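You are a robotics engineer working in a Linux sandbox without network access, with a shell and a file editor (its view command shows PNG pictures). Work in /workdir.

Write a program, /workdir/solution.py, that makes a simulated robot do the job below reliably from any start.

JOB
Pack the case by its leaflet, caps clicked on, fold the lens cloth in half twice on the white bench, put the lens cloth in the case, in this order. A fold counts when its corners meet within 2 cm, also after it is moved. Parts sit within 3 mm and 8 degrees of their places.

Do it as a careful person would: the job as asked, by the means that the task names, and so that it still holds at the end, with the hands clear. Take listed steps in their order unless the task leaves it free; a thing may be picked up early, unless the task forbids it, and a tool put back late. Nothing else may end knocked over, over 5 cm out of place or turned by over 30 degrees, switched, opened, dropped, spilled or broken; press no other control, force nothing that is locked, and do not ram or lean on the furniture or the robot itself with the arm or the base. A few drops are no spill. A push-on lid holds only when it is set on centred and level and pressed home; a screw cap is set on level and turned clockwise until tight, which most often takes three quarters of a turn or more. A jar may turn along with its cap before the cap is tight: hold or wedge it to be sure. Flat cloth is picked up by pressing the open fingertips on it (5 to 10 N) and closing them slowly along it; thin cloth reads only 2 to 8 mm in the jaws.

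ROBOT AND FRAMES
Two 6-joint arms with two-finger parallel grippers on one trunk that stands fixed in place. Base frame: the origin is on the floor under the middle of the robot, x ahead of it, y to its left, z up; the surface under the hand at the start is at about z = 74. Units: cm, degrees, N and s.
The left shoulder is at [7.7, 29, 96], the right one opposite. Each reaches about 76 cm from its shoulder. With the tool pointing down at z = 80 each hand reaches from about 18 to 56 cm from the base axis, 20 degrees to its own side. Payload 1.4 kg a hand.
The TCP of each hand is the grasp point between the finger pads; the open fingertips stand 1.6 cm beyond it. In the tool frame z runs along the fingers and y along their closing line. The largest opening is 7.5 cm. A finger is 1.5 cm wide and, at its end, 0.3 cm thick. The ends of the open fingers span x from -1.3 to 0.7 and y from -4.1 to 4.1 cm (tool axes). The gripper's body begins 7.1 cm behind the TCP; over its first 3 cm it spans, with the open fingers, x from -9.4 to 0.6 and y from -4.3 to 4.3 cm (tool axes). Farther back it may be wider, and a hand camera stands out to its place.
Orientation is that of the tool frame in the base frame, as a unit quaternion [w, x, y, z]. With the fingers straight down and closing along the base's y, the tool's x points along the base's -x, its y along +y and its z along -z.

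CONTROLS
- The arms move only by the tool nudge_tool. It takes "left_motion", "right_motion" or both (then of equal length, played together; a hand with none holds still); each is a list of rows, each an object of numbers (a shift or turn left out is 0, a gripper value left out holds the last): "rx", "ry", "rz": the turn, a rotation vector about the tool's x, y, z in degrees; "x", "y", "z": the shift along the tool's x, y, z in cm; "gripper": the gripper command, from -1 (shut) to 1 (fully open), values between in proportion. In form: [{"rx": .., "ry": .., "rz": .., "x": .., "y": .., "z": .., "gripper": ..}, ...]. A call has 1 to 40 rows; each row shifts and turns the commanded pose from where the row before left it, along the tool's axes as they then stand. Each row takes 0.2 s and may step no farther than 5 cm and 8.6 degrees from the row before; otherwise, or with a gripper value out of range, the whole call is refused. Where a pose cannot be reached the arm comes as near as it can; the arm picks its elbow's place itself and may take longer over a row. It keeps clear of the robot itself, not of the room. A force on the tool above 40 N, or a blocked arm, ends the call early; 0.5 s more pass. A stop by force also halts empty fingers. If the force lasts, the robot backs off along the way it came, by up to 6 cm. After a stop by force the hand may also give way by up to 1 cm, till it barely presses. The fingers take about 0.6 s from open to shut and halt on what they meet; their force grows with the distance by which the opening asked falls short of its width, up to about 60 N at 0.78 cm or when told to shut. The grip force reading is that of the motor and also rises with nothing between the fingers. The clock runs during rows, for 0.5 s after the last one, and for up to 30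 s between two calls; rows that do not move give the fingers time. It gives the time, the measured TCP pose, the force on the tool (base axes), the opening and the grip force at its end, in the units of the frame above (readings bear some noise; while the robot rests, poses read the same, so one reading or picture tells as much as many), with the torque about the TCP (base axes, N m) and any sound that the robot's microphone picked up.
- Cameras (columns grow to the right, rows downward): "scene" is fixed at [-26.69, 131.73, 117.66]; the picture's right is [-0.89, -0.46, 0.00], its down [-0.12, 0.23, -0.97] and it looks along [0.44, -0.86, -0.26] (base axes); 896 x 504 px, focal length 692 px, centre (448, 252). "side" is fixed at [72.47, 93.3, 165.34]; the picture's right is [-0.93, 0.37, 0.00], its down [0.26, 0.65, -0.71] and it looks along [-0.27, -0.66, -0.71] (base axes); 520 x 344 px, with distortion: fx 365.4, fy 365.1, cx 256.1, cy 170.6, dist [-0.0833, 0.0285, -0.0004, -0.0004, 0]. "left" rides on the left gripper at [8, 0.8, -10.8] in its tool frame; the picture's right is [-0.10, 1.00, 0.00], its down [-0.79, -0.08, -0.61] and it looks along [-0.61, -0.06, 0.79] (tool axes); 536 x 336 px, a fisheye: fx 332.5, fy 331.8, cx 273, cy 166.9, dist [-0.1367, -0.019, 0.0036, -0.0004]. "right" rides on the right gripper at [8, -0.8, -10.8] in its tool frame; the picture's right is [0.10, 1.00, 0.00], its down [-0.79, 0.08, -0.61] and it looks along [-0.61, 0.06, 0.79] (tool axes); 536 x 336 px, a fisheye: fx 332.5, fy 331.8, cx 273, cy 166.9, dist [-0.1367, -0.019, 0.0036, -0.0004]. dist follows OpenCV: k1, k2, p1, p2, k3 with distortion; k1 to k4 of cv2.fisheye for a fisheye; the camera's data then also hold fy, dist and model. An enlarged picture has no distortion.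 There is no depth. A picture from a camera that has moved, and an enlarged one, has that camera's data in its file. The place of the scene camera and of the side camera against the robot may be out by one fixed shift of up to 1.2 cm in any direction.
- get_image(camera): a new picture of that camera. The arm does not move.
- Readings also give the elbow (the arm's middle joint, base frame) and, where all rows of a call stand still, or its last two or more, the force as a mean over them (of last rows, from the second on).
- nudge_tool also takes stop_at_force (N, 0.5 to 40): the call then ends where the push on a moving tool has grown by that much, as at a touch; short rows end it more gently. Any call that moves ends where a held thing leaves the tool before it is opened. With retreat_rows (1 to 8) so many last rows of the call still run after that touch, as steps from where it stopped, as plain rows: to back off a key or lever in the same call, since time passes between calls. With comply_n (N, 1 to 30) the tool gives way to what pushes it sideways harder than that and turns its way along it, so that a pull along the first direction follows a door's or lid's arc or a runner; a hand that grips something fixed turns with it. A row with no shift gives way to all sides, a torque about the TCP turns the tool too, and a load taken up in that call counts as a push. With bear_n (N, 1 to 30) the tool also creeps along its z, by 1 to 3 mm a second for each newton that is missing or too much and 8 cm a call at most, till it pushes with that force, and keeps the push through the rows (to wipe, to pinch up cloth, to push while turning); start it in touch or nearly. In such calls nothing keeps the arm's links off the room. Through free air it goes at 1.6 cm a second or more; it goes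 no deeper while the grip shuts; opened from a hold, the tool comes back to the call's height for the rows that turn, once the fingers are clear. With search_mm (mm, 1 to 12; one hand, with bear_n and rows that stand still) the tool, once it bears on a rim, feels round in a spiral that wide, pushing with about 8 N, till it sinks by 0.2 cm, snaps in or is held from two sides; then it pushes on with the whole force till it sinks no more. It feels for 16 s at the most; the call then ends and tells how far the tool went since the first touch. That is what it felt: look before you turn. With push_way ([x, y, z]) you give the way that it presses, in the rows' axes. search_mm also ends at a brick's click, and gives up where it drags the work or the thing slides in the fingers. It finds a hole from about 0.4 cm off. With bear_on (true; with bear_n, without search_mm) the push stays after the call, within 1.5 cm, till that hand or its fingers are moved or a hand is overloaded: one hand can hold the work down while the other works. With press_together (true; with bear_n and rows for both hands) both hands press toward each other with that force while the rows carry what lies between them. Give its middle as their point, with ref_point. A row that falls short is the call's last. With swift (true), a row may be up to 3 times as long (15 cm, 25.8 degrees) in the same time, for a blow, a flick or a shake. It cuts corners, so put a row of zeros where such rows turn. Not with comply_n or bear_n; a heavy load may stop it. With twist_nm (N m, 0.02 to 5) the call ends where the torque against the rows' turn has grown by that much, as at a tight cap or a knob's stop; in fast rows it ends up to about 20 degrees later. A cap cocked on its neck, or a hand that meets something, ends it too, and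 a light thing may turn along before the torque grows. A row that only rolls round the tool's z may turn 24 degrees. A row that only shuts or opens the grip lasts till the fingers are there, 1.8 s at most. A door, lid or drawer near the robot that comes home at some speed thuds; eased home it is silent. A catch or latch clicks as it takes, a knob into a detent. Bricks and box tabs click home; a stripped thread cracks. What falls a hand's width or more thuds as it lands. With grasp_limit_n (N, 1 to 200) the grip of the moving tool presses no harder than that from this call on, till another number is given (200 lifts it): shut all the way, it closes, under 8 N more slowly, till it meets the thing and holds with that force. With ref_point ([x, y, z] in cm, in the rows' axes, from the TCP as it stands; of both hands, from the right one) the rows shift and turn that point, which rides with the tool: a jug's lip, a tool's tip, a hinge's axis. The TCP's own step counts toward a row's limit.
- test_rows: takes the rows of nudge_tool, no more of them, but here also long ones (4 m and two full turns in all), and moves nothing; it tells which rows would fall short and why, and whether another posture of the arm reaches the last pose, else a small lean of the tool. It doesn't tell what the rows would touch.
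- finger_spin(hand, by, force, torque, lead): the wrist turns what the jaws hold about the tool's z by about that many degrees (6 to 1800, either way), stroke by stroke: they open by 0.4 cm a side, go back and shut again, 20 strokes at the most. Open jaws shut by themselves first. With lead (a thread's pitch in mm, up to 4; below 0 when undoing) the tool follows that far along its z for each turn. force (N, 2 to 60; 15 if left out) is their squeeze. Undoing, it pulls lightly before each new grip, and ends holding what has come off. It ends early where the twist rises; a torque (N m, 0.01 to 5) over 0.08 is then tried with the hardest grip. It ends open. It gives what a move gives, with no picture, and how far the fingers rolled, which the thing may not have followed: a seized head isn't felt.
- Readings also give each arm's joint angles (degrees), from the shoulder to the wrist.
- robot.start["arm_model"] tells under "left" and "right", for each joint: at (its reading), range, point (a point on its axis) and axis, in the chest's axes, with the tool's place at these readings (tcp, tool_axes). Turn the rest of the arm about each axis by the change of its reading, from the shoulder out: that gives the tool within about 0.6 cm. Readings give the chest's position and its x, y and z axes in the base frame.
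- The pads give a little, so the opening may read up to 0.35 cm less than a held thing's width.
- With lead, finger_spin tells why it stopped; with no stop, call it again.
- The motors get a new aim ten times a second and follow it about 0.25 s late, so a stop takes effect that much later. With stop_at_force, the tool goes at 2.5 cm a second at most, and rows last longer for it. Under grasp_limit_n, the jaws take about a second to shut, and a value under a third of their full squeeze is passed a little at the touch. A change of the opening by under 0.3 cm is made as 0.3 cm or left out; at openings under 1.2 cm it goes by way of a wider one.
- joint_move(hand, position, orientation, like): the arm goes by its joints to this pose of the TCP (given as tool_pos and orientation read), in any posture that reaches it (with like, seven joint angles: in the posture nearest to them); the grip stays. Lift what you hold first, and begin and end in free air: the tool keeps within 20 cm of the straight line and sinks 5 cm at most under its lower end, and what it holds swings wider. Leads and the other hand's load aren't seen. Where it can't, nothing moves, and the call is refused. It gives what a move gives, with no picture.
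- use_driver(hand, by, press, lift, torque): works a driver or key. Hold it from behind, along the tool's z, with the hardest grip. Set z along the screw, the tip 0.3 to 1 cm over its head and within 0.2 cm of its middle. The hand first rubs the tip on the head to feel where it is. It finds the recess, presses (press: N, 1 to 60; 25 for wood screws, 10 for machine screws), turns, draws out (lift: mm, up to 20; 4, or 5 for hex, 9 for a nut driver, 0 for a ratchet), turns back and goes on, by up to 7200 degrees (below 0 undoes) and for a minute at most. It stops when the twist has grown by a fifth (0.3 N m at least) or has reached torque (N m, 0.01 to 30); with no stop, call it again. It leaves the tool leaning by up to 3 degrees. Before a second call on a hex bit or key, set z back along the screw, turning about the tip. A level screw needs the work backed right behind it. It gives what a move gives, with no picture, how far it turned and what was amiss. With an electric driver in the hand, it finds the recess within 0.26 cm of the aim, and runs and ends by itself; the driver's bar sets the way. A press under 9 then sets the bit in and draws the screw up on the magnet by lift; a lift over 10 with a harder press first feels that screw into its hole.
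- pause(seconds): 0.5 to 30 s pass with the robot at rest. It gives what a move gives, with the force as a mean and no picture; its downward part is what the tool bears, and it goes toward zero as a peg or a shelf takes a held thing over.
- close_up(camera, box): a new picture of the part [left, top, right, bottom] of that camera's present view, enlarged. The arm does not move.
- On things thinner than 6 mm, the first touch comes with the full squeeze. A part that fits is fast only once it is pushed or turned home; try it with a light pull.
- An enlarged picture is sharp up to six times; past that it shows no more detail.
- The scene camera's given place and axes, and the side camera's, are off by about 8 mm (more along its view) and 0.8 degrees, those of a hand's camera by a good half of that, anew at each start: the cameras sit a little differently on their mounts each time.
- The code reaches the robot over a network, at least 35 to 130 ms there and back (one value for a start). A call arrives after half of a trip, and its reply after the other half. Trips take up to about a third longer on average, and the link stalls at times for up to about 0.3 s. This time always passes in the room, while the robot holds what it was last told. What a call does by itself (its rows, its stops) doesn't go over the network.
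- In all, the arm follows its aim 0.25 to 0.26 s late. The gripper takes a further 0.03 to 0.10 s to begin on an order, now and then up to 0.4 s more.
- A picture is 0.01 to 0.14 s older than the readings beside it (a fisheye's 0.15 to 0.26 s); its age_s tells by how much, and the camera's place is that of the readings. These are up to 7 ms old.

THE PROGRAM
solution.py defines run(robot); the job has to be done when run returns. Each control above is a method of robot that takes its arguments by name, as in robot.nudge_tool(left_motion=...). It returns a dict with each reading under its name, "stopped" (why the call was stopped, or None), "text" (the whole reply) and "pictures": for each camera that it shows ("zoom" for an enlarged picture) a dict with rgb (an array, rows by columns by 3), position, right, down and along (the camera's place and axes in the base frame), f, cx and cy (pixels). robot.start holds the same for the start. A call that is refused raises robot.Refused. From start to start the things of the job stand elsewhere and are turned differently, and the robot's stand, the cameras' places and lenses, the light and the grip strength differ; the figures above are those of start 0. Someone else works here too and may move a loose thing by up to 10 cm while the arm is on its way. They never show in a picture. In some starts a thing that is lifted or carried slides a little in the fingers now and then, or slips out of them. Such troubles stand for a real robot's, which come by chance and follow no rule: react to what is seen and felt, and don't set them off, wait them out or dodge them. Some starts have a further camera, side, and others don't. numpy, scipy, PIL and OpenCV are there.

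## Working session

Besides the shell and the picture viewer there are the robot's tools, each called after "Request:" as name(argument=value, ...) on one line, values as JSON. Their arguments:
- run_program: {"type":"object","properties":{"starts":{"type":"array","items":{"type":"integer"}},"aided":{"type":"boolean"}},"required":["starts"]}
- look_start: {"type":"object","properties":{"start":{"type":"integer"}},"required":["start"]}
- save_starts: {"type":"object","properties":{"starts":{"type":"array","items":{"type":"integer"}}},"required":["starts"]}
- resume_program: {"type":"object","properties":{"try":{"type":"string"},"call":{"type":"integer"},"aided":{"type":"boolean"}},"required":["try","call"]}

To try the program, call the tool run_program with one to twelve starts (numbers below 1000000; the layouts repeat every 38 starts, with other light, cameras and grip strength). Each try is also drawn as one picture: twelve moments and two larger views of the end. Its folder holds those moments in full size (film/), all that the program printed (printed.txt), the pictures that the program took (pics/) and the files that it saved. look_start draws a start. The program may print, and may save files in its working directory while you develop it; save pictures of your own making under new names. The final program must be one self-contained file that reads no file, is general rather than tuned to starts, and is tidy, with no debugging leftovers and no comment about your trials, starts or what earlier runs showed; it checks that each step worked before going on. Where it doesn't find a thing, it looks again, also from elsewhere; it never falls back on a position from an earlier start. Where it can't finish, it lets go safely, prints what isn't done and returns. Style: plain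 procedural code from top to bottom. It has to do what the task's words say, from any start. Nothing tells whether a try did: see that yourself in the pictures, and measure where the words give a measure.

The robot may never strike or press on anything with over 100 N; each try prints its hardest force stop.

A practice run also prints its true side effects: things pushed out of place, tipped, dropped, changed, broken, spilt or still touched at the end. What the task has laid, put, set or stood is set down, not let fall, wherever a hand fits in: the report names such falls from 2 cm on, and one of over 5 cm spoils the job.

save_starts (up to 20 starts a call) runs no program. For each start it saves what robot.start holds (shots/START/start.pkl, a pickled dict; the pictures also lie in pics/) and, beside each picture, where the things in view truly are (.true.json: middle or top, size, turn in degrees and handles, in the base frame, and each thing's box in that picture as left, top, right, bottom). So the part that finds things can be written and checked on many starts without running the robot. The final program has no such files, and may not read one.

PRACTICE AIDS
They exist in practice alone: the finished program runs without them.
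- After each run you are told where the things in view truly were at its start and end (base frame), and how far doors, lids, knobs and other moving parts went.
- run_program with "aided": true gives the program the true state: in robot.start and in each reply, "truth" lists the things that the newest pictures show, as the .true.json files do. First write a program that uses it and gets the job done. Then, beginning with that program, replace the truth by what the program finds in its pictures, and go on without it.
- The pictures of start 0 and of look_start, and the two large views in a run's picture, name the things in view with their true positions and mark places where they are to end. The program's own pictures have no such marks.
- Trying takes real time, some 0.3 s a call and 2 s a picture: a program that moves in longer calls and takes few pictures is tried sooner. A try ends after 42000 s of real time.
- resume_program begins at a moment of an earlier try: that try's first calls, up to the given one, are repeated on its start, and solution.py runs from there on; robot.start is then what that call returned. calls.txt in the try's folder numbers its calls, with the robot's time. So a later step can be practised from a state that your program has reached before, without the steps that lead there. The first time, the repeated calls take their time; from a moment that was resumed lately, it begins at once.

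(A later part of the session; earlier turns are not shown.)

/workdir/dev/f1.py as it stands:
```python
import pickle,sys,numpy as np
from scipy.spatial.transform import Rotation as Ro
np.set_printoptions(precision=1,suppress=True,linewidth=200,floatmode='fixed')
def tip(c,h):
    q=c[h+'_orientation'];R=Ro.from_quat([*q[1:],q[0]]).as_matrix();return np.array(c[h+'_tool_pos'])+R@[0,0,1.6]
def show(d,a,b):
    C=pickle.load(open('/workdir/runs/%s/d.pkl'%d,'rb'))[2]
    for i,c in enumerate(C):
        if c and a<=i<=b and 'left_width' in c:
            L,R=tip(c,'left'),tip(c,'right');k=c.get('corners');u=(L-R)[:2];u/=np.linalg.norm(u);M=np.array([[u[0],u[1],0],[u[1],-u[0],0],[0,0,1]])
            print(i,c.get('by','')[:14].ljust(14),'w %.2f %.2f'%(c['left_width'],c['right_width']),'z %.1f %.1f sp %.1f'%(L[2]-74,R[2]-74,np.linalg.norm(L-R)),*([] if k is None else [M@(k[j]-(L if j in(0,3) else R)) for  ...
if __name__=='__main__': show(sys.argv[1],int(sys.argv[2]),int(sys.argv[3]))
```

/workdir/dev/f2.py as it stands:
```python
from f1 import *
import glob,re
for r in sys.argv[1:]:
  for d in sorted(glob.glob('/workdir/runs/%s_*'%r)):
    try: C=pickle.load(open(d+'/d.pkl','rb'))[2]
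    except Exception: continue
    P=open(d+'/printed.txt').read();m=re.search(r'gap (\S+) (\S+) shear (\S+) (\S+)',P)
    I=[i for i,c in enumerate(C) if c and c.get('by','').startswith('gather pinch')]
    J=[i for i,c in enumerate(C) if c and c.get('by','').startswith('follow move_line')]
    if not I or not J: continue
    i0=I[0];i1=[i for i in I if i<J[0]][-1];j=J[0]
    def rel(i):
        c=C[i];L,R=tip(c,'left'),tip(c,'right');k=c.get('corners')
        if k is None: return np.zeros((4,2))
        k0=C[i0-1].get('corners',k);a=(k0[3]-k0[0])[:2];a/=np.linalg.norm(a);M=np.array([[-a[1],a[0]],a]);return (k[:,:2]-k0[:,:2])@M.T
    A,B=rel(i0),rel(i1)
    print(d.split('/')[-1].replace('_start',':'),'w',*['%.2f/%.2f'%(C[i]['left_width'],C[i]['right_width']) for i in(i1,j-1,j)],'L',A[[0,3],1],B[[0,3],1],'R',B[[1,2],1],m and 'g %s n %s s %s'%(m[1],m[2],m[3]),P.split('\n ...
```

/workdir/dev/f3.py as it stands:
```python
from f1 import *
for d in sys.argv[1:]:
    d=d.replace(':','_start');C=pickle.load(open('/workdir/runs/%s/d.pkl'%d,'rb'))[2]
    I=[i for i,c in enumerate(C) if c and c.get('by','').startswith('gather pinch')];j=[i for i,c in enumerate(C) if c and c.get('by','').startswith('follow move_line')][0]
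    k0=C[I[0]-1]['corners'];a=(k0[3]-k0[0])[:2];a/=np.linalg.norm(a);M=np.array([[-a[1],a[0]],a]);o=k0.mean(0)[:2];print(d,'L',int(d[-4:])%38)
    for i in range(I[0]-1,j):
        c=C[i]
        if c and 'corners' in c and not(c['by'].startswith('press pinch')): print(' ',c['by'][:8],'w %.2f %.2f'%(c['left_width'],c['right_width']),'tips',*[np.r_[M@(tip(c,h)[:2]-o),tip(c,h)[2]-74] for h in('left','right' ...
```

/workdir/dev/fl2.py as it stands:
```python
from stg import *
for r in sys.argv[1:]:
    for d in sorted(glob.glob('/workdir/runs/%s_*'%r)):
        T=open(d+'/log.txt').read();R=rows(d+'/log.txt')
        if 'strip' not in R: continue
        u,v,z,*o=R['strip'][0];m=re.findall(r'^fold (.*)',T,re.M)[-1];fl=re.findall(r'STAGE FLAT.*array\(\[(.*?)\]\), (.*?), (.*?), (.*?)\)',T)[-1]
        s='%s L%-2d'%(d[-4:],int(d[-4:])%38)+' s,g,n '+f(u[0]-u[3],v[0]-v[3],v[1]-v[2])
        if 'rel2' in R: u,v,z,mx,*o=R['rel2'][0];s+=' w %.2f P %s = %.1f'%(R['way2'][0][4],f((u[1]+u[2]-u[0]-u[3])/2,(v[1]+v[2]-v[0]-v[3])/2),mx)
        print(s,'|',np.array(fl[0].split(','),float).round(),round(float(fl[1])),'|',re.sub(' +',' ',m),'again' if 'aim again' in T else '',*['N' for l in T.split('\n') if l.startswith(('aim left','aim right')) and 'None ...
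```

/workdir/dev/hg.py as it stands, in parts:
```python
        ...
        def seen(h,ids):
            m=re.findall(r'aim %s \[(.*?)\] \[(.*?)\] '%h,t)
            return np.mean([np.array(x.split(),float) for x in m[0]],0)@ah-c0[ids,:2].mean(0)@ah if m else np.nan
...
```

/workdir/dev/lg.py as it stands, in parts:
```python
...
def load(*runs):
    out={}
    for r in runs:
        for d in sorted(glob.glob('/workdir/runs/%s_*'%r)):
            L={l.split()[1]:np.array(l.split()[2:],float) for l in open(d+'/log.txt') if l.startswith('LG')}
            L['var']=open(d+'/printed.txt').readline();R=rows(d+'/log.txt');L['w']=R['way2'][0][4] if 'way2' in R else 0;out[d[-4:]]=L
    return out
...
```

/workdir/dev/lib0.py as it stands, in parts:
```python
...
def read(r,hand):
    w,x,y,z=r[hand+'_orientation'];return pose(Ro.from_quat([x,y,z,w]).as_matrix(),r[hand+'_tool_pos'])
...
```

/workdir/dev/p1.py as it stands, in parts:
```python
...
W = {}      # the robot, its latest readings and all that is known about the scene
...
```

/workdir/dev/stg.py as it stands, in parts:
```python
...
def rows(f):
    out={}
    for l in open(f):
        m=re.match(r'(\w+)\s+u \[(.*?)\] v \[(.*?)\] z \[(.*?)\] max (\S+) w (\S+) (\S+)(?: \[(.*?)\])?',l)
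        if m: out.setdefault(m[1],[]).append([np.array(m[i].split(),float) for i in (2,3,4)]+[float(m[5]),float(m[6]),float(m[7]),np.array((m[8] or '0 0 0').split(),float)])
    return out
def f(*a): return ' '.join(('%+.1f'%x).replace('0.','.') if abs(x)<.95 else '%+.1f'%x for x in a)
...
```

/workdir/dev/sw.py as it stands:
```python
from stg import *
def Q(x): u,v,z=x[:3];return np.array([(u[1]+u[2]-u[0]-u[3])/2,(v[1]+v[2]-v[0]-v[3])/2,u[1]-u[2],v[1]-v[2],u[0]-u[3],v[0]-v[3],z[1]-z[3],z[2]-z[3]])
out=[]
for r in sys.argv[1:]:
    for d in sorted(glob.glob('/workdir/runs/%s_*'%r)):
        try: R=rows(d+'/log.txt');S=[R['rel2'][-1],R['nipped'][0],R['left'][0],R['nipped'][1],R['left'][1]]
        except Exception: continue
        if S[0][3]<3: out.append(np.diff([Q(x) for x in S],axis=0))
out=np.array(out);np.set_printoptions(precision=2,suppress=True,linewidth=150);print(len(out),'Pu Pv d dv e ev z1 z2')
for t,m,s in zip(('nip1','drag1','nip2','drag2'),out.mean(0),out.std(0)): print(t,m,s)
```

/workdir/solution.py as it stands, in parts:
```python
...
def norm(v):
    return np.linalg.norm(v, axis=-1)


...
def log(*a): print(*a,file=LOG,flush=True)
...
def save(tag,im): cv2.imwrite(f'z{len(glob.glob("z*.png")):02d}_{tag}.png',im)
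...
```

```bash
cd /workdir/dev; python3 f2.py 118; python3 fl2.py 118; python3 sw.py 118; python3 f3.py 118:4268 118:4270; grep -h -E "^aim (left|right)" ../runs/118_start42{68,70}/log.txt
```

```text
118:4258 w 0.14/0.17 0.14/0.17 0.14/0.17 L [ 1.0 -1.7] [ 1.3 -2.4] R [ 2.7 -1.7] g 0.5 n 0.4 s -0.5 
118:4266 w 0.10/0.17 0.08/0.17 0.07/0.17 L [ 1.2 -1.5] [ 1.4 -2.5] R [ 1.7 -2.0] g 0.8 n -0.2 s -0.6 
118:4268 w 0.15/0.18 0.15/0.16 0.15/0.16 L [ 1.6 -1.4] [ 2.4 -1.0] R [ 2.1 -1.9] g -2.6 n -0.3 s -1.6 
118:4269 w 0.15/0.17 0.15/0.17 0.15/0.17 L [ 1.6 -1.6] [ 2.0 -1.7] R [ 1.8 -1.8] g -0.5 n -0.2 s -0.4 
118:4270 w 0.14/0.18 0.14/0.18 0.14/0.18 L [ 1.3 -1.6] [ 2.2 -1.5] R [ 2.0 -1.6] g -2.9 n 0.0 s -1.8 
118:4271 w 0.15/0.18 0.15/0.18 0.15/0.18 L [ 1.3 -1.4] [ 1.4 -1.8] R [ 1.4 -1.8] g 0.5 n -0.0 s -0.4 
118:4273 w 0.14/0.17 0.14/0.17 0.14/0.17 L [ 1.1 -1.7] [ 1.1 -2.2] R [ 1.3 -2.0] g 0.5 n -0.1 s -0.3 
118:4275 w 0.14/0.17 0.14/0.17 0.14/0.17 L [ 1.6 -1.5] [ 1.8 -1.7] R [ 2.1 -1.8] g 0.6 n -0.4 s 0.0 
118:4276 w 0.16/0.19 0.16/0.19 0.16/0.19 L [ 1.2 -1.5] [ 1.3 -2.2] R [ 1.5 -1.6] g 0.7 n -0.2 s -0.3 
118:4279 w 0.21/0.21 0.21/0.21 0.21/0.21 L [ 1.2 -1.5] [ 1.2 -2.1] R [ 1.4 -1.8] g -0.3 n -0.2 s -0.7 
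118:4280 w 0.14/0.17 0.14/0.17 0.14/0.17 L [ 1.1 -1.4] [ 1.5 -1.9] R [ 1.4 -2.0] g 0.2 n -0.2 s -0.2 
118:4285 w 0.14/0.18 0.14/0.18 0.14/0.18 L [ 1.1 -1.3] [ 1.6 -2.3] R [ 1.4 -1.6] g 0.6 n 0.2 s -0.3 
4258 L2  s,g,n +.5 +.5 +.4 w 0.38 P +1.0 -.4 = 2.0 | [39. 28.] 101 | [44.86 19.64] 10 [-24. 25. 0.] [ 0. 15. 0.] 
4266 L10 s,g,n +.6 +.8 -.2 w 0.36 P +.2 +.2 = 1.6 | [54. 28.] 83 | [54. 13.68] 0 [-12. 45. 0.] [ 0. 15. 0.] 
4268 L12 s,g,n +1.6 -2.6 -.3 w 0.21 P +.5 +1.5 = 3.0 | [50. 26.] 90 | [46.91 10.75] -10 [-24. 40. 0.] [ 0. 15. 0.] 
4269 L13 s,g,n +.4 -.5 -.2 w 0.47 P +1.3 -.1 = 1.9 | [45. 27.] 96 | [46.25 13.63] 0 [-12. 35. 0.] [ 0. 15. 0.] 
4270 L14 s,g,n +1.7 -2.9 +.0 w 0.22 P +.5 +.9 = 3.1 | [54. 26.] 86 | [51. 10.86] 0 [-12. 45. 0.] [ 0. 15. 0.] 
4271 L15 s,g,n +.4 +.4 -.0 w 0.46 P +.2 -.1 = 1.3 | [50. 17.] 91 | [47.25 13.7 ] 0 [ 0. 35. 0.] [ 0. 15. 0.] 
4273 L17 s,g,n +.3 +.5 -.1 w 0.37 P +.8 -.4 = 2.0 | [44. 22.] 92 | [43.7 19.82] 20 [ 0. 25. 0.] [ 0. 15. 0.] 
4275 L19 s,g,n +.0 +.6 -.4 w 0.20 P -.1 +.0 = 1.6 | [42. 21.] 96 | [46.08 15.32] 10 [-12. 25. 0.] [ 0. 15. 0.] 
4276 L20 s,g,n +.3 +.6 -.2 w 0.42 P +.3 -.1 = 1.5 | [47. 17.] 93 | [47. 13.79] 0 [ 0. 25. 0.] [ 0. 15. 0.] 
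4279 L23 s,g,n +.7 -.2 -.2 w 0.88 P -4.1 -3.8 = 12.2 | [50. 27.] 73 | [47.91 10.72] -10 [ 0. 35. 0.] [ 0. 15. 0.] 
4280 L24 s,g,n +.2 +.2 -.2 w 0.46 P +.6 -.6 = 1.6 | [42. 32.] 89 | [45.25 13.6 ] 0 [-12. 40. 0.] [ 0. 15. 0.] 
4285 L29 s,g,n +.3 +.6 +.2 w 0.24 P +.5 -.1 = 2.0 | [44. 26.] 83 | [42.43 24.39] 20 [ 0. 25. 0.] [ 0. 15. 0.] 
9 Pu Pv d dv e ev z1 z2
nip1 [-0.09  0.04  0.19 -0.08 -0.   -0.03  0.06  0.02] [0.15 0.12 0.18 0.09 0.08 0.09 0.11 0.11]
drag1 [-0.06  0.    0.07 -0.06  0.01 -0.03 -0.02 -0.01] [0.06 0.1  0.09 0.1  0.1  0.08 0.04 0.06]
nip2 [-0.02 -0.   -0.   -0.    0.02 -0.   -0.   -0.02] [0.06 0.11 0.08 0.07 0.08 0.07 0.05 0.04]
drag2 [-0.09 -0.22  0.22  0.08  0.11 -0.18  0.   -0.01] [0.16 0.26 0.14 0.17 0.23 0.16 0.12 0.07]
118_start4268 L 12
  press be w 4.01 3.98 tips [13.3 -0.7  0.2] [-12.1  -0.4   1.0] c [0.0 0.0] [0.0 0.0] [0.0 0.0] [0.0 0.0] 
  gather p w 1.24 1.28 tips [13.3 -0.6  0.2] [-12.1  -0.3   1.0] c [-0.2  1.6] [ 0.2 -1.4] [-0.3  1.3] [ 0.2 -1.2] 
  gather p w 0.15 0.18 tips [13.3 -0.6  0.4] [-12.0  -0.2   1.3] c [0.0 2.4] [-0.1 -1.0] [-0.2  2.1] [-0.1 -1.9] 
  follow g w 0.15 0.16 tips [13.3 -0.8  1.8] [-11.8  -0.3   2.7] c [0.0 2.3] [-0.2 -1.3] [-0.2  2.1] [-0.1 -1.8] 
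  follow g w 0.15 0.16 tips [13.3 -1.1  3.2] [-12.0  -0.2   4.3] c [0.0 2.8] [-0.2 -1.7] [-0.1  2.5] [-0.2 -2.1] 
118_start4270 L 14
  press be w 4.18 4.28 tips [13.6 -0.6  0.3] [-12.6   0.2   1.1] c [0.0 0.0] [0.0 0.0] [0.0 0.0] [0.0 0.0] 
  gather p w 1.22 1.48 tips [13.7 -0.7  0.3] [-12.5  -0.1   1.1] c [0.2 1.3] [ 0.2 -1.6] [-0.1  0.9] [ 0.2 -1.2] 
  gather p w 0.14 0.18 tips [13.7 -0.7  0.5] [-12.2   0.1   1.4] c [0.1 2.2] [ 0.1 -1.5] [-0.3  2.0] [ 0.1 -1.6] 
  follow g w 0.14 0.18 tips [13.6 -0.9  1.5] [-12.3  -0.0   2.3] c [-0.1  1.9] [-0.0 -1.7] [-0.4  2.0] [-0.1 -1.8] 
  follow g w 0.14 0.18 tips [13.7 -1.3  3.2] [-12.2   0.1   4.5] c [-0.2  2.2] [-0.0 -2.3] [-0.5  2.9] [-0.0 -2.2] 
aim right [64.45 12.1 ] [36.1 12.7] -0.26252700447274624
aim left [63.3 39.7] [35.5 40.2] 0.6809753104125349
aim right [32.45 12.05] [32.84 11.99]
aim left [34.9  27.18] [34.15 26.04]
aim right [66.64 10.83] [38.85 12.98] -0.045781044239724365
aim left [67.26 38.34] [39.58 40.6 ] 0.7232046680783304
aim right [36.87 10.24] [37.01  9.84]
aim left [37.28 25.23] [36.4 24.1]
```

```bash
cd /workdir/dev; cat > f4.py <<'E'
from f1 import *
import glob,re
out=[]
for r in sys.argv[1:]:
  for d in sorted(glob.glob('/workdir/runs/%s_*'%r)):
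    try: V,Wd,C=pickle.load(open(d+'/d.pkl','rb'))
    except Exception: continue
    P=open(d+'/printed.txt').read();m=re.search(r'gap (\S+) (\S+) shear (\S+) (\S+)',P);T=open(d+'/log.txt').read()
    I=[i for i,c in enumerate(C) if c and c.get('by','').startswith('gather pinch')]
    J=[i for i,c in enumerate(C) if c and c.get('by','').startswith('follow move_line')]
    if not I or not J or not m or 'corners' not in C[I[0]-1]: continue
    i0=I[0];i1=[i for i in I if i<J[0]][-1];c=C[i0-1];k0=c['corners'];a=(k0[3]-k0[0])[:2];a/=np.linalg.norm(a);n=np.array([-a[1],a[0]]);o=(k0[0]+k0[3])[:2]/2
    s=re.search(r'aim left \[(.*?)\] \[(.*?)\]',T);seen=(np.array(s[1].split(),float)+np.array(s[2].split(),float))/2-o if s else np.zeros(2)*np.nan
    q=c['left_orientation'];R=Ro.from_quat([*q[1:],q[0]]).as_matrix();y=R[:,1]*np.sign(R[:2,1]@a)
    src=open(d+'/solution.py').read();past=re.search(r"PAST.*?'left': ([-.\d]+), 'right': -",src)
    A=((C[i0].get('corners',k0)-k0)[[0,3],:2]@a);B=((C[i1].get('corners',k0)-k0)[[0,3],:2]@a)
    out.append([int(d[14:17]),int(d[-4:]),float(past[1]) if past else 9,(tip(c,'left')[:2]-o)@a,(tip(C[i1],'left')[:2]-o)@a,(tip(c,'left')[:2]-o)@n,seen@a,seen@n,np.degrees(y[2]),np.degrees(y[:2]@n),A.sum(),B.sum(),B[0]-B[1],C[i1]['left_width'],float(m[1]),float(m[2]),-float(m[3]),Wd['offset']['left'][0]])
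np.save('/tmp/f4.npy',out);print(len(out))
E
python3 f4.py 09[4-9] 10[0-9] 110 112 113 117 118; python3 - <<'E'
import numpy as np
np.set_printoptions(precision=2,suppress=True,linewidth=200,floatmode='fixed')
A=np.load('/tmp/f4.npy');print('run start past | tip0 tip1 tipn | seen_a seen_n | roll yaw | A B tot w | g n s')
for p in np.unique(A[:,2]): b=A[A[:,2]==p];print(p,np.unique(b[:,0]).astype(int),len(b),'g',np.sort(b[:,14]).round(1).tolist())
for r in A[(A[:,0]>=117)|(A[:,14]<-1)|(A[:,14]>1.2)]: print(int(r[0]),int(r[1]),r[3:6],r[6:8],'rel %.2f'%(r[3]-r[6]),r[8:10],r[10:14],r[14:17])
E
```

```text
148
run start past | tip0 tip1 tipn | seen_a seen_n | roll yaw | A B tot w | g n s
0.07 [117 118] 24 g [-2.9, -2.6, -1.3, -0.6, -0.5, -0.5, -0.4, -0.3, 0.0, 0.2, 0.3, 0.3, 0.4, 0.5, 0.5, 0.5, 0.5, 0.6, 0.6, 0.6, 0.7, 0.7, 0.8, 0.8]
0.17 [112 113] 24 g [-0.7, -0.6, -0.2, -0.0, 0.0, 0.1, 0.1, 0.2, 0.3, 0.3, 0.4, 0.4, 0.4, 0.4, 0.5, 0.6, 0.6, 0.8, 0.8, 0.9, 0.9, 0.9, 1.4, 1.4]
0.25 [110] 12 g [-0.5, -0.1, 0.3, 0.3, 0.5, 0.5, 0.6, 0.6, 0.7, 0.8, 1.5, 3.7]
9.0 [100 101 102 103 104 106 107 108 109] 88 g [-2.1, -2.1, -0.8, -0.5, -0.4, -0.4, -0.3, -0.2, -0.2, -0.2, -0.2, -0.2, -0.1, -0.1, -0.1, -0.1, -0.1, -0.1, -0.1, -0.1, 0.0, -0.0, -0.0, 0.0, 0.0, -0.0, 0.0, 0.0, 0.1, 0.1, 0.1, 0.1, 0.2, 0.2, 0.2, 0.2, 0.2, 0.2, 0.2, 0.2, 0.2, 0.2, 0.3, 0.3, 0.3, 0.3, 0.3, 0.3, 0.3, 0.4, 0.4, 0.4, 0.4, 0.4, 0.4, 0.5, 0.5, 0.5, 0.5, 0.6, 0.6, 0.6, 0.6, 0.7, 0.7, 0.7, 0.7, 0.7, 0.7, 0.7, 0.7, 0.7, 0.7, 0.7, 0.8, 0.8, 0.8, 0.9, 0.9, 0.9, 0.9, 1.0, 1.1, 1.1, 1.1, 1.3, 1.3, 1.7]
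100 2215 [-0.23 -0.18 -1.90] [ 0.05 -0.76] rel -0.28 [-3.81 -4.71] [-0.12 -0.35  3.29  0.18] [1.30 0.90 0.70]
104 2664 [-0.32 -0.57 -0.92] [-1.21 -0.56] rel 0.89 [ 2.32 -1.18] [1.21 1.68 3.67 0.66] [-2.10 -0.10  1.50]
104 2740 [-0.43 -0.49 -1.22] [-1.12 -0.76] rel 0.70 [1.87 0.80] [-0.01  0.07  4.30  0.17] [-2.10  0.10  2.10]
108 3120 [ 0.14 -0.29 -0.79] [-1.17 -0.57] rel 1.31 [ 2.37 -0.93] [-0.50 -1.11  3.52  0.18] [ 1.70 -0.00 -0.00]
109 3196 [-0.14 -0.26 -0.92] [-0.97 -0.58] rel 0.83 [ 1.75 -2.59] [-0.80 -1.21  3.42  0.17] [ 1.30 -0.10  0.30]
110 3421 [ 1.12  0.84 -0.62] [-0.00  0.72] rel 1.12 [ 0.29 -3.33] [-2.36 -2.15  1.45  0.16] [ 3.70 -0.40 -1.10]
110 3426 [ 0.15  0.09 -1.24] [-0.43 -1.17] rel 0.58 [ 2.40 -1.51] [-0.59 -0.79  3.40  0.18] [1.50 0.00 0.10]
112 3614 [-0.10 -0.37 -1.04] [-1.20 -0.73] rel 1.10 [ 2.36 -2.15] [-0.01  0.29  3.09  0.17] [1.40 0.00 0.60]
113 3692 [ 0.04  0.04 -1.41] [-0.68 -1.05] rel 0.73 [ 1.75 -1.31] [ 0.10 -0.80  3.40  0.16] [ 1.40 -0.30 -0.20]
117 4222 [-0.27 -0.63 -0.26] [-1.20 -0.45] rel 0.93 [ 2.45 -3.31] [-0.10  0.57  4.79  0.47] [-1.30 -0.10  1.90]
117 4225 [-0.01 -0.02 -0.58] [ 0.12 -0.36] rel -0.13 [-1.87 -1.91] [-0.15 -0.28  3.34  0.14] [0.00 0.00 0.70]
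117 4227 [-0.10 -0.06 -0.77] [-0.01 -0.33] rel -0.09 [-0.67 -0.46] [-0.28 -0.69  3.49  0.16] [0.50 0.20 0.50]
117 4229 [-0.47 -0.55 -1.16] [ 0.09 -0.02] rel -0.57 [-3.69 -7.14] [-0.35 -0.88  3.27  0.22] [ 0.30 -0.20  0.40]
117 4234 [-0.83 -1.20 -1.00] [-0.96 -0.47] rel 0.13 [-0.09 -8.05] [-0.26  0.03  4.57  0.47] [-0.60 -0.00  1.60]
117 4240 [-0.42 -0.45 -0.51] [0.32 0.58] rel -0.74 [-3.52 -4.00] [-0.36 -0.53  3.49  0.16] [0.40 0.00 0.40]
117 4244 [ 0.18 -0.01 -0.51] [-0.37 -0.18] rel 0.55 [ 4.02 -3.71] [-0.43 -0.49  3.55  0.15] [ 0.60 -0.10  0.20]
117 4246 [-0.23 -0.15 -0.53] [-0.63 -0.34] rel 0.40 [ 0.42 -1.61] [ 0.11 -0.47  3.35  0.14] [ 0.70 -0.30  0.00]
117 4249 [-0.25 -0.02 -0.56] [-0.26 -0.10] rel 0.01 [-1.93 -3.03] [-0.09  0.21  3.42  0.15] [-0.50  0.00  0.70]
117 4251 [-0.18  0.02 -0.69] [-0.22 -0.37] rel 0.04 [-0.20 -1.67] [-0.17 -0.10  3.59  0.16] [ 0.30 -0.30  0.10]
117 4252 [-0.23 -0.11 -0.86] [-0.21  0.28] rel -0.03 [-3.10 -2.36] [ 0.00 -0.30  3.50  0.21] [-0.40 -0.30  0.50]
117 4255 [-0.24 -0.53 -0.69] [-0.94 -0.53] rel 0.71 [ 1.43 -4.22] [-0.26 -0.91  3.53  0.16] [ 0.80 -0.10  0.20]
118 4258 [-0.20 -0.37 -0.64] [-0.12 -0.16] rel -0.08 [-3.52 -1.53] [-0.64 -1.12  3.69  0.14] [0.50 0.40 0.50]
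118 4266 [-0.29 -0.69 -0.70] [-0.27 -0.24] rel -0.02 [ 0.05 -2.63] [-0.37 -1.12  3.83  0.10] [ 0.80 -0.20  0.60]
118 4268 [-0.48 -0.40 -0.73] [-0.35 -0.65] rel -0.13 [ 0.32 -3.74] [0.20 1.40 3.40 0.15] [-2.60 -0.30  1.60]
118 4269 [ 0.83  0.71 -0.09] [-0.09  0.44] rel 0.92 [-0.67  2.80] [-0.01  0.30  3.68  0.15] [-0.50 -0.20  0.40]
118 4270 [-0.42 -0.49 -0.37] [-0.88 -0.83] rel 0.46 [ 4.16 -1.66] [-0.32  0.69  3.71  0.14] [-2.90  0.00  1.80]
118 4271 [-0.08  0.01 -0.56] [-0.59 -0.59] rel 0.50 [ 3.09 -1.92] [-0.10 -0.40  3.20  0.15] [ 0.50 -0.00  0.40]
118 4273 [-0.25 -0.35 -0.55] [-0.93 -0.64] rel 0.68 [ 2.91 -4.10] [-0.59 -1.08  3.29  0.14] [ 0.50 -0.10  0.30]
118 4275 [-0.01  0.03 -0.68] [-0.62  0.20] rel 0.61 [-1.57 -2.83] [0.11 0.09 3.47 0.14] [ 0.60 -0.40 -0.00]
118 4276 [-0.25 -0.16 -0.31] [-0.62 -0.58] rel 0.38 [ 1.94 -2.16] [-0.29 -0.89  3.49  0.16] [ 0.70 -0.20  0.30]
118 4279 [-0.23 -0.20 -0.14] [-1.08 -1.17] rel 0.85 [4.66 0.01] [-0.32 -0.95  3.28  0.21] [-0.30 -0.20  0.70]
118 4280 [ 0.26 -0.01  0.58] [-0.94 -0.99] rel 1.20 [2.78 1.62] [-0.30 -0.40  3.41  0.14] [ 0.20 -0.20  0.20]
118 4285 [ 0.06 -0.30 -0.31] [-0.23  0.35] rel 0.30 [-1.07 -1.38] [-0.17 -0.66  3.86  0.14] [0.60 0.20 0.30]
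```

```bash
cd /workdir/dev; for r in 100 103 104 106 108 109 116; do grep -h -E "PAST.*=|\* ahead \+ outward" $(ls -d ../runs/${r}_* | head -1)/solution.py | head -2| cut -c1-130; done; python3 - <<'E'
import numpy as np
np.set_printoptions(precision=2,suppress=True,linewidth=200,floatmode='fixed')
A=np.load('/tmp/f4.npy');t=(A[:,3]+A[:,4])/2
for lo,hi in zip([-2,-.5,-.35,-.2,-.05,.1,.25,.5],[-.5,-.35,-.2,-.05,.1,.25,.5,2]):
    b=A[(t>=lo)&(t<hi)];print(lo,hi,len(b),'g med %.2f'%np.median(b[:,14]),'s med %.2f'%np.median(b[:,16]),np.sort(b[:,14]).round(1).tolist())
E
```

```text
PAST, ROLL = {'left': .15, 'right': 0}, {'left': 15, 'right': 45}
PAST, ROLL = {'left': .15, 'right': 0}, {'left': 15, 'right': 45}
PAST, ROLL = {'left': .15, 'right': 0}, {'left': 15, 'right': 45}
PAST, ROLL = {'left': .4, 'right': .1}, {'left': 15, 'right': 45}
PAST, ROLL = {'left': .4, 'right': .1}, {'left': 15, 'right': 45}
PAST, ROLL = {'left': .4, 'right': .1}, {'left': 15, 'right': 45}
PAST, ROLL = {'left': .17, 'right': -.13}, {'left': 15, 'right': 45}
-2 -0.5 3 g med -0.10 s med 1.60 [-0.6, -0.1, 0.3]
-0.5 -0.35 19 g med 0.40 s med 0.60 [-2.9, -2.6, -2.1, -2.1, -1.3, 0.2, 0.3, 0.3, 0.4, 0.4, 0.6, 0.6, 0.7, 0.7, 0.8, 0.8, 0.9, 0.9, 1.0]
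-0.35 -0.2 34 g med 0.45 s med 0.55 [-0.4, -0.3, -0.2, -0.2, -0.1, -0.1, -0.1, 0.0, 0.0, 0.0, 0.1, 0.2, 0.3, 0.4, 0.4, 0.4, 0.4, 0.5, 0.5, 0.6, 0.7, 0.7, 0.7, 0.7, 0.7, 0.7, 0.7, 0.8, 0.8, 0.8, 0.9, 1.1, 1.3, 1.4]
-0.2 -0.05 44 g med 0.30 s med 0.50 [-0.7, -0.5, -0.4, -0.4, -0.2, -0.2, -0.2, -0.1, -0.1, -0.1, -0.0, -0.0, -0.0, 0.1, 0.1, 0.1, 0.2, 0.2, 0.2, 0.2, 0.2, 0.3, 0.3, 0.3, 0.3, 0.3, 0.4, 0.5, 0.5, 0.5, 0.5, 0.6, 0.6, 0.6, 0.6, 0.7, 0.7, 0.7, 0.7, 0.9, 0.9, 0.9, 1.3, 1.7]
-0.05 0.1 28 g med 0.40 s med 0.40 [-0.8, -0.3, -0.1, 0.0, -0.0, -0.0, 0.2, 0.2, 0.3, 0.3, 0.3, 0.3, 0.4, 0.4, 0.4, 0.4, 0.5, 0.5, 0.5, 0.5, 0.6, 0.6, 0.6, 0.7, 0.8, 0.8, 1.1, 1.4]
0.1 0.25 9 g med 0.10 s med 0.30 [-0.5, -0.2, 0.0, 0.1, 0.1, 0.2, 0.9, 1.1, 1.5]
0.25 0.5 7 g med 0.20 s med 0.60 [-0.6, -0.5, -0.1, 0.2, 0.2, 0.5, 0.6]
0.5 2 4 g med 0.40 s med 0.35 [-0.5, 0.0, 0.8, 3.7]
```

```bash
cd /workdir/dev; python3 - <<'E'
import re
s=open('f4.py').read()
s=s.replace('''past=re.search(r"PAST.*?'left': ([-.\\d]+), 'right': -",src)''','''past=re.search(r"PAST.*'left': ([-.\\d]+), 'right': ([-.\\d]+)}, {'left': 15",src)''')
s=s.replace("Wd['offset']['left'][0]])","float(past[2]) if past else 9,*[(tip(x,'right')[:2]-(k0[1]+k0[2])[:2]/2)@v for x,v in((c,a),(C[i1],a),(c,n))],((C[i1].get('corners',k0)-k0)[[1,2],:2]@a).sum(),C[i1]['right_width']])")
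open('f4.py','w').write(s)
E
python3 f4.py 10[0-9] 110 112 113 117 118; python3 - <<'E'
import numpy as np
np.set_printoptions(precision=2,suppress=True,linewidth=200,floatmode='fixed')
A=np.load('/tmp/f4.npy');t=(A[:,3]+A[:,4])/2;r=(A[:,18]+A[:,19])/2
for p in np.unique(A[:,2]): m=A[:,2]==p;print(p,m.sum(),np.unique(A[m,0]),'t %.2f %.2f'%(np.median(t[m]),t[m].std()),'| right',np.unique(A[m,17]),'%.2f %.2f'%(np.median(r[m]),r[m].std()),'g %.2f s %.2f n %.2f'%tuple(np.median(A[m][:,[14,16,15]],0)),np.sort(A[m,14])[[0,1,2,-3,-2,-1]])
for lo,hi in zip([-2,-.5,-.3,-.1,.1,.3,.5],[-.5,-.3,-.1,.1,.3,.5,2]):
    b=A[(r>=lo)&(r<hi)];print(lo,hi,len(b),'n med %.2f'%np.median(b[:,15]),np.sort(b[abs(b[:,15])>.45,15]).round(1).tolist())
print(A[abs(A[:,15])>.55][:,[0,1,18,19,20,21,22,15,16]]);print(np.percentile(A[:,20],[5,25,50,75,95]))
E
```

```text
148
0.07 24 [117.00 118.00] t -0.20 0.32 | right [-0.13] -0.29 0.33 g 0.35 s 0.40 n -0.10 [-2.90 -2.60 -1.30  0.70  0.80  0.80]
0.15 42 [100.00 101.00 102.00 103.00 104.00] t -0.25 0.12 | right [0.00] -0.68 0.33 g 0.35 s 0.50 n 0.00 [-2.10 -2.10 -0.40  1.00  1.10  1.30]
0.17 24 [112.00 113.00] t -0.10 0.17 | right [-0.13] -0.30 0.45 g 0.40 s 0.30 n -0.10 [-0.70 -0.60 -0.20  0.90  1.40  1.40]
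0.25 12 [110.00] t 0.06 0.36 | right [-0.05] -0.28 0.24 g 0.55 s 0.40 n -0.05 [-0.50 -0.10  0.30  0.80  1.50  3.70]
0.4 46 [106.00 107.00 108.00 109.00] t -0.05 0.21 | right [0.10] -0.44 0.38 g 0.20 s 0.60 n -0.05 [-0.80 -0.50 -0.30  1.10  1.30  1.70]
-2 -0.5 71 n med 0.00 [-1.7, -1.2, -0.9, 0.6, 0.9]
-0.5 -0.3 16 n med -0.10 [-2.4]
-0.3 -0.1 24 n med -0.20 [1.5, 1.7]
-0.1 0.1 21 n med -0.20 [-0.5, 3.3]
0.1 0.3 13 n med -0.30 []
0.3 0.5 2 n med -0.35 []
0.5 2 1 n med -0.30 []
[[ 100.00 2215.00   -0.79   -1.11    1.84    0.37    0.12    0.90    0.70]
 [ 102.00 2538.00   -0.94   -1.00    0.12   -3.38    0.21   -1.70    0.10]
 [ 106.00 2852.00   -0.39   -0.19    2.68   -2.08    0.18    1.50    1.40]
 [ 107.00 2968.00   -0.22   -0.14    3.15   -0.57    0.17    1.70    1.80]
 [ 108.00 3070.00   -0.02   -0.12    1.38   -3.67    0.20    3.30    2.80]
 [ 108.00 3089.00   -0.83   -0.75    1.75   -0.12    0.19    0.60    1.50]
 [ 108.00 3127.00   -0.58   -0.72    2.38    0.04    0.17   -0.90    0.50]
 [ 113.00 3689.00   -0.25   -0.35    0.51    0.17    0.18   -2.40   -1.00]
 [ 113.00 3690.00   -0.68   -1.03    3.21    0.52    0.30   -1.20    0.30]]
[0.64 1.19 1.90 2.42 2.98]
```

```bash
cd /workdir/dev; sed -n '/STAGE STRIP/,/^drag/p' ../runs/118_start4279/log.txt | cut -c1-170; python3 stg.py 118 | cut -c1-220; for s in 4258 4266 4269 4271 4273 4275 4276 4280 4285; do python3 - <<E
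from stg import *
R=rows('../runs/118_start$s/log.txt')
def Q(x): u,v,z=x[:3];return f((u[1]+u[2]-u[0]-u[3])/2,(v[1]+v[2]-v[0]-v[3])/2)+' d '+f(u[1]-u[2],v[1]-v[2])+' e '+f(u[0]-u[3],v[0]-v[3])+' z '+f(z[1]-z[3],z[2]-z[3])+' = %.1f'%x[3]
print($s,R['way2'][0][4],*[Q(R[t][-1])+' |' for t in('stroked2','rel2','left')])
E
done
```

```text
STAGE STRIP call 548 696.4 1472 (array([48.86, 16.53]), 80.8194580078125, 14.272958755493164, 28.612150192260742)
strip   u [28.8  0.6  0.  28.1] v [-0.2 -0.2  0.   0. ] z [0.2 0.2 0.1 0.1] max 28.8 w 7.49 7.49 [  2.4 -10.8  16.4] 548
cost fold the strip 0.8
aim leans [ 0. 35.  0.] [ 0. 40.  0.]
cost look at the cloth 0.7
aim right [33.59 11.77] [34.18 12.28]
cost look at the cloth 0.9
aim left [35.87 25.86] [36.03 25.89]
landed2 u [28.8  0.6  0.  28.1] v [-0.2 -0.2  0.   0. ] z [0.2 0.2 0.1 0.1] max 28.8 w 5.9 5.9 [-0.1 -2.8 -0.4] 562
aim jam left 0.88
aim jam left 0.88
shut2   u [28.5  2.8  2.1 27.8] v [-0.6 -0.2 -0.3 -0.4] z [0.2 1.9 0.3 0.1] max 26.4 w 0.88 0.26 [ 2.5 -2.9  0.3] 570
aim behind 0.0
lifted2 u [28.6  3.7  0.7 27.8] v [-0.6 -0.  -1.1 -0.4] z [0.2 5.8 1.  0.1] max 27.9 w 0.88 0.26 [ 3.4 -2.8  4.2] 572
way2    u [15.7 -0.6 -3.6 15.6] v [  1.4  -0.3 -10.6   0.2] z [ 0.2 12.1  2.5  0.1] max 22.8 w 0.88 0.26 [-0.6 -3.  10.3] 576
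aim far [51.67 25.74] [51.46 25.11] 2.7
aim far [51.46 25.11] [51.94 24.94] 2.7
aim far [51.94 24.94] [51.77 24.81] 2.7
aim far [51.77 24.81] None 2.7
laid2   u [15.9 12.1  4.1 15.6] v [ 1.5  1.  -8.3  0.2] z [0.2 2.2 1.7 0.1] max 15.4 w 0.88 0.26 [12.1 -1.6  0.6] 590
free2   u [15.9 15.5  3.7 15.6] v [ 1.5  1.2 -8.5  0.2] z [0.1 1.3 1.6 0.1] max 15.8 w 3.48 3.48 [12.2 -1.5  5.4] 595
borne2  u [15.8 15.5  3.9 15.5] v [ 1.5  1.3 -8.2  0.2] z [0.1 1.3 1.5 0.1] max 15.4 w 1.17 1.17 [ 9.1 -1.7 -0.4] 607
stroked2 u [15.6 15.5  7.  15.3] v [ 1.3  1.2 -8.8  0.1] z [0.1 0.9 0.3 0.1] max 13.3 w 7.18 7.2 [11.9 -1.5  6.6] 609
rel2    u [15.9 15.9  7.5 15.6] v [ 1.2  1.1 -7.6 -0.1] z [0.1 0.9 0.3 0.1] max 12.2 w 1.2 7.2 [10.1 -1.5  6.7] 618
STAGE PACKET call 625 807.0 1832 (array([43.26, 17.58]), 80.13418579101562, 14.053291320800781, 14.042583465576172)
cost bring the cloth to the case 0.1
drag right [36.61 12.9 ] 215.13418579101562 [35.13 25.  ] 30 71
118:4258 |st +.5 +.5 n +.4 |sh +.4 +.7 z 0.7 0.0 w 0.38 0.22 |wa +.4 +.7 |rel 03 +.7 +.7 12 +.7 +.1 P +1.0 -.4 z 1.0 1.3 = 2.0
118:4266 |st +.6 +.8 n -.2 |sh +.4 +.8 z 0.4 0.1 w 0.36 0.33 |wa +.2 +.9 |rel 03 +.8 +.9 12 +1.1 -.3 P +.2 +.2 z 1.1 1.4 = 1.6
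118:4268 |st +1.6 -2.6 n -.3 |sh +1.5 -2.5 z 1.5 0.1 w 0.21 0.39 |wa +1.6 -2.4 |rel 03 +1.6 -2.5 12 -.3 -.3 P +.5 +1.5 z 0.2 0.8 = 3.0
118:4269 |st +.4 -.5 n -.2 |sh +.4 -.4 z 0.5 0.1 w 0.47 0.38 |wa +.4 -.4 |rel 03 +.6 -.1 12 +.2 -.2 P +1.3 -.1 z 0.9 1.2 = 1.9
118:4270 |st +1.7 -2.9 n +.0 |sh +1.6 -2.5 z 1.6 0.1 w 0.22 0.40 |wa +1.9 -2.3 |rel 03 +1.4 -2.8 12 -.2 -.5 P +.5 +.9 z 0.1 1.0 = 3.1
118:4271 |st +.4 +.4 n -.0 |sh +.4 +.4 z 0.7 0.2 w 0.46 0.44 |wa +.1 +.6 |rel 03 +.4 +.6 12 +.7 -.3 P +.2 -.1 z 0.9 1.3 = 1.3
118:4273 |st +.3 +.5 n -.1 |sh +.1 +.6 z 0.2 0.0 w 0.37 0.41 |wa +.2 +.6 |rel 03 +.8 +.8 12 +1.0 -.5 P +.8 -.4 z 1.1 1.5 = 2.0
118:4275 |st +.0 +.6 n -.4 |sh -.1 +.7 z 0.7 1.3 w 0.20 0.24 |wa +.2 +.9 |rel 03 +.6 +.8 12 +.9 +.1 P -.1 +.0 z 1.5 0.6 = 1.6
118:4276 |st +.3 +.6 n -.2 |sh +.1 +.8 z 0.1 0.0 w 0.42 0.45 |wa +.0 +.8 |rel 03 +.4 +.9 12 +1.0 -.9 P +.3 -.1 z 1.1 1.3 = 1.5
118:4279 |st +.7 -.2 n -.2 |sh +.7 -.2 z 1.9 0.3 w 0.88 0.26 |wa +.1 +1.2 |rel 03 +.3 +1.3 12 +8.4 +8.7 P -4.1 -3.8 z 0.9 0.3 = 12.2
118:4280 |st +.2 +.2 n -.2 |sh +.1 +.3 z 0.2 0.1 w 0.46 0.41 |wa +.1 +.3 |rel 03 +.5 +.4 12 +.6 -.3 P +.6 -.6 z 1.1 1.3 = 1.6
118:4285 |st +.3 +.6 n +.2 |sh -.6 +1.8 z 1.3 0.1 w 0.24 0.42 |wa -.6 +1.7 |rel 03 -.2 +1.9 12 +1.2 -1.2 P +.5 -.1 z 0.1 0.9 = 2.0
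4258 0.38 +.9 -.1 d +.9 +.0 e +.6 +.8 z +.9 +1.2 = 1.8 | +1.0 -.4 d +.7 +.1 e +.7 +.7 z +.9 +1.2 = 2.0 | +.8 -1.1 d +1.0 +.0 e +.7 +.5 z +1.0 +1.2 = 2.1 |
4266 0.36 +.2 +.3 d +1.2 -.3 e +.7 +1.0 z +1.0 +1.3 = 1.6 | +.2 +.2 d +1.1 -.3 e +.8 +.9 z +1.0 +1.3 = 1.6 | +.3 +.2 d +1.1 -.6 e +.9 +.8 z +1.0 +1.2 = 1.7 |
4269 0.47 +.9 -.0 d +.9 -.6 e +.6 -.1 z +.9 +1.2 = 2.0 | +1.3 -.1 d +.2 -.2 e +.6 -.1 z +.8 +1.1 = 1.9 | +1.1 -.4 d +.4 -.2 e +.7 +.0 z +.8 +1.1 = 2.0 |
4271 0.46 +.1 +.1 d +1.1 -.3 e +.4 +.6 z +.8 +1.2 = 1.3 | +.2 -.1 d +.7 -.3 e +.4 +.6 z +.8 +1.2 = 1.3 | -.1 -.2 d +1.6 -.3 e +.9 +.2 z +.8 +1.2 = 1.8 |
4273 0.37 +.7 -.3 d +1.1 -.5 e +.6 +.8 z +1.0 +1.4 = 1.9 | +.8 -.4 d +1.0 -.5 e +.8 +.8 z +1.0 +1.4 = 2.0 | +.7 -.7 d +1.2 -.4 e +1.0 +.5 z +1.2 +1.3 = 2.2 |
4275 0.2 -.3 +.1 d +1.5 +.0 e +.6 +.8 z +1.4 +.5 = 1.7 | -.1 +.0 d +.9 +.1 e +.6 +.8 z +1.4 +.5 = 1.6 | -.7 -.6 d +1.6 -.4 e +.8 +.4 z +1.4 +.6 = 2.0 |
4276 0.42 +.2 -.0 d +1.2 -.9 e +.3 +.9 z +1.0 +1.2 = 1.5 | +.3 -.1 d +1.0 -.9 e +.4 +.9 z +1.0 +1.2 = 1.5 | -.1 -.2 d +1.5 -.7 e +.6 +.6 z +1.0 +1.2 = 1.7 |
4280 0.46 +.4 -.5 d +.9 -.5 e +.4 +.4 z +1.1 +1.3 = 1.6 | +.6 -.6 d +.6 -.3 e +.5 +.4 z +1.0 +1.2 = 1.6 | -.1 -.6 d +1.4 -.5 e +.1 +.2 z +1.0 +1.2 = 1.5 |
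4285 0.24 +.5 +.0 d +1.4 -1.0 e -.2 +1.8 z +.0 +.8 = 1.9 | +.5 -.1 d +1.2 -1.2 e -.2 +1.9 z +.0 +.8 = 2.0 | +.5 +.5 d +1.9 -.9 e +.2 +1.5 z +.0 +.7 = 2.2 |
```

```bash
cd /workdir/dev; python3 - <<'E'
from stg import *
import collections
n=0;W=[]
for d in sorted(glob.glob('/workdir/runs/1[01][0-9]_*')):
    try: T=open(d+'/log.txt').read();R=rows(d+'/log.txt')
    except Exception: continue
    if 'shut2' not in R or 'rel2' not in R: continue
    n+=1;j=re.findall(r'aim jam (\w)\w+ (\S+)',T);b=re.findall(r'aim behind (\S+)',T);u,v,z,m,*o=R['rel2'][0];su,sv=R['strip'][0][:2]
    W.append((R['shut2'][-1][4],m))
    if j or len(R['shut2'])>1 or m>2.6: print(d[14:17]+':'+d[-4:],'strip',f(su[0]-su[3],sv[0]-sv[3],sv[1]-sv[2]),'jam',*[a+c for a,c in j],'w',[(x[4],x[5]) for x in R['shut2']],'beh',b,'P',f((u[1]+u[2]-u[0]-u[3])/2,(v[1]+v[2]-v[0]-v[3])/2),'d',f(u[1]-u[2],v[1]-v[2]),m)
print(n,np.histogram([w for w,m in W],[0,.18,.24,.32,.4,.5,.6,1.5])[0])
E
```

```text
100:2208 strip +.9 +.7 -.1 jam w [(0.15, 0.23)] beh ['0.0'] P +3.8 +.3 d +.2 +.5 4.5
100:2215 strip +.7 +1.3 +.9 jam w [(0.14, 0.35)] beh ['0.12'] P -7.6 -6.1 d +6.1 +14.1 18.6
100:2246 strip +.6 +.8 -.0 jam w [(0.39, 0.26)] beh ['0.0'] P -1.2 -1.5 d +.8 -.4 2.8
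100:2253 strip +.5 +.7 +.2 jam w [(0.48, 0.43)] beh ['0.0'] P -1.4 -1.6 d +1.1 +.4 3.5
102:2443 strip +.8 -.2 +.2 jam w [(0.18, 0.26)] beh ['0.19'] P -1.1 +1.0 d +2.1 +.0 3.1
102:2481 strip +.6 +.3 +.1 jam w [(0.24, 0.29)] beh ['0.0'] P -2.7 +1.0 d +2.8 -.2 5.8
103:2588 strip +.7 +.6 +.0 jam w [(0.88, 0.24), (0.24, 0.24)] beh ['0.0'] P +.7 +1.8 d +2.4 -1.1 4.4
104:2671 strip +.9 -.2 +.2 jam w [(0.0, 0.28), (0.0, 0.28), (0.18, 0.28)] beh ['0.0'] P -3.5 -6.8 d +9.2 +8.8 14.5
104:2740 strip +2.1 -2.1 +.1 jam w [(0.0, 0.23), (0.15, 0.23)] beh ['0.44'] P -5.1 -5.5 d +7.8 +9.7 13.7
104:2747 strip +.4 +.8 +.2 jam r0.63 r0.26 l1.18 l1.07 w [(0.0, 0.26), (1.07, 0.26)] beh ['0.0'] P +.1 -1.8 d +1.9 -.1 2.7
104:2778 strip +.8 +1.1 +.1 jam r0.61 r0.34 w [(0.0, 0.34), (0.15, 0.34)] beh ['0.09'] P -3.8 -5.7 d +6.7 +9.8 13.2
104:2785 strip +.4 +1.1 -.1 jam r0.63 r0.36 w [(0.0, 0.36), (0.0, 0.36), (0.0, 0.36), (0.0, 0.36), (0.0, 0.25), (0.21, 0.25)] beh ['0.11'] P -3.4 -7.9 d +11.4 +8.9 16.1
106:2852 strip +1.4 -.1 +1.5 jam w [(0.18, 0.32)] beh ['0.0'] P +1.0 -.6 d +2.2 +.4 3.2
106:2856 strip +.8 +.2 -.1 jam w [(0.19, 0.24)] beh ['0.0'] P +2.6 -2.7 d +.2 -1.7 5.0
106:2861 strip +.6 +.2 -.2 jam l0.91 l0.23 w [(0.23, 0.28)] beh ['0.0'] P -.5 +.8 d +1.2 -.8 2.5
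107:2892 strip +.6 +.6 +.0 jam w [(0.38, 0.48)] beh ['0.0'] P -5.1 -.1 d -1.9 +.4 6.5
107:2899 strip +.6 +.5 +.1 jam r1.0 r1.0 w [(0.46, 1.0)] beh ['0.0'] P +.5 +.5 d +.9 +.0 1.9
107:2937 strip +.6 +1.0 -.2 jam w [(0.13, 0.36), (0.23, 0.34)] beh ['0.49', '0.0'] P -1.1 +1.1 d +1.8 +.2 3.3
107:2975 strip +.7 +.0 +.2 jam r0.88 r0.76 w [(0.21, 0.76)] beh ['0.0'] P +.5 -.3 d +1.5 -.5 1.9
108:3070 strip +2.8 -.1 +3.3 jam w [(0.0, 0.17), (0.17, 0.17)] beh ['0.0'] P -.5 -2.6 d +2.7 +4.1 6.8
108:3089 strip +1.5 -.2 +.6 jam w [(0.22, 0.26)] beh ['0.0'] P +2.3 -.0 d -.7 +.8 3.5
108:3158 strip +.7 -.1 -.1 jam w [(0.23, 0.23)] beh ['0.0'] P +1.5 -.6 d +1.7 -1.0 3.0
109:3317 strip +.7 +.2 +.2 jam l0.84 l0.2 w [(0.2, 0.4)] beh ['0.0'] P +.4 -.1 d +1.5 -.4 1.9
110:3420 strip +.6 -.5 -.4 jam l0.94 l0.94 w [(0.94, 0.23)] beh ['0.0'] P +.1 +.4 d +.6 -.6 1.3
110:3421 strip -1.1 +3.6 -.4 jam w [(0.21, 0.42)] beh ['0.0'] P +.1 +2.1 d +1.4 -.2 4.3
112:3526 strip +.0 +.4 -.3 jam r0.9 r0.86 w [(0.5, 0.36)] beh ['0.0'] P +.6 +.3 d +.9 -.2 1.8
112:3545 strip +.7 +.0 +.2 jam r0.76 r0.23 w [(0.22, 0.41)] beh ['0.0'] P +.8 -.6 d +.5 -.7 1.7
112:3564 strip +.1 +.4 -.2 jam r0.87 r0.84 w [(0.48, 0.34)] beh ['0.0'] P +.0 +.4 d +.9 -.4 1.6
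112:3602 strip +.0 +.9 -.3 jam w [(0.29, 0.43)] beh ['0.0'] P +.0 +2.1 d +1.6 +.2 3.8
112:3614 strip +.6 +1.4 +.0 jam l0.87 l0.22 w [(0.22, 0.42)] beh ['0.0'] P +.4 +1.7 d +1.3 -.8 3.2
113:3686 strip +.0 +.8 -.3 jam r0.68 r0.8 w [(0.19, 0.8)] beh ['0.0'] P -.5 +1.1 d +1.0 -1.2 2.3
113:3692 strip -.2 +1.4 -.3 jam r0.72 r0.2 w [(0.3, 0.24)] beh ['0.0'] P -.8 +1.7 d +1.7 -.6 3.3
113:3705 strip +.0 +.9 -.1 jam r0.68 r0.56 w [(0.18, 0.24)] beh ['0.0'] P +.2 -1.1 d +1.3 -1.1 2.4
113:3719 strip +.3 +.1 -.2 jam r0.74 r0.22 w [(0.41, 0.45)] beh ['0.0'] P +.6 -.8 d +.3 -.4 1.6
117:4222 strip +1.8 -1.3 -.1 jam w [(0.2, 0.2)] beh ['0.0'] P +1.9 -.1 d -.4 +.3 2.7
117:4227 strip +.5 +.4 +.2 jam r0.64 r0.8 w [(0.44, 0.8)] beh ['0.0'] P +.3 +.2 d +.9 +.1 1.4
117:4251 strip +.1 +.3 -.3 jam r0.85 r0.82 w [(0.43, 0.82)] beh ['0.0'] P +.9 -2.1 d -.1 -.5 2.7
117:4252 strip +.5 -.4 -.3 jam l0.78 l0.82 w [(0.82, 0.42), (0.36, 0.42)] beh ['0.43', '0.0'] P +.6 +.1 d +.7 -.4 1.5
118:4268 strip +1.6 -2.6 -.3 jam w [(0.21, 0.39)] beh ['0.0'] P +.5 +1.5 d -.3 -.3 3.0
118:4270 strip +1.7 -2.9 +.0 jam w [(0.22, 0.4)] beh ['0.0'] P +.5 +.9 d -.2 -.5 3.1
118:4279 strip +.7 -.2 -.2 jam l0.88 l0.88 w [(0.88, 0.26)] beh ['0.0'] P -4.1 -3.8 d +8.4 +8.7 12.2
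148 [ 8 42 37 15 37  6  3]
```

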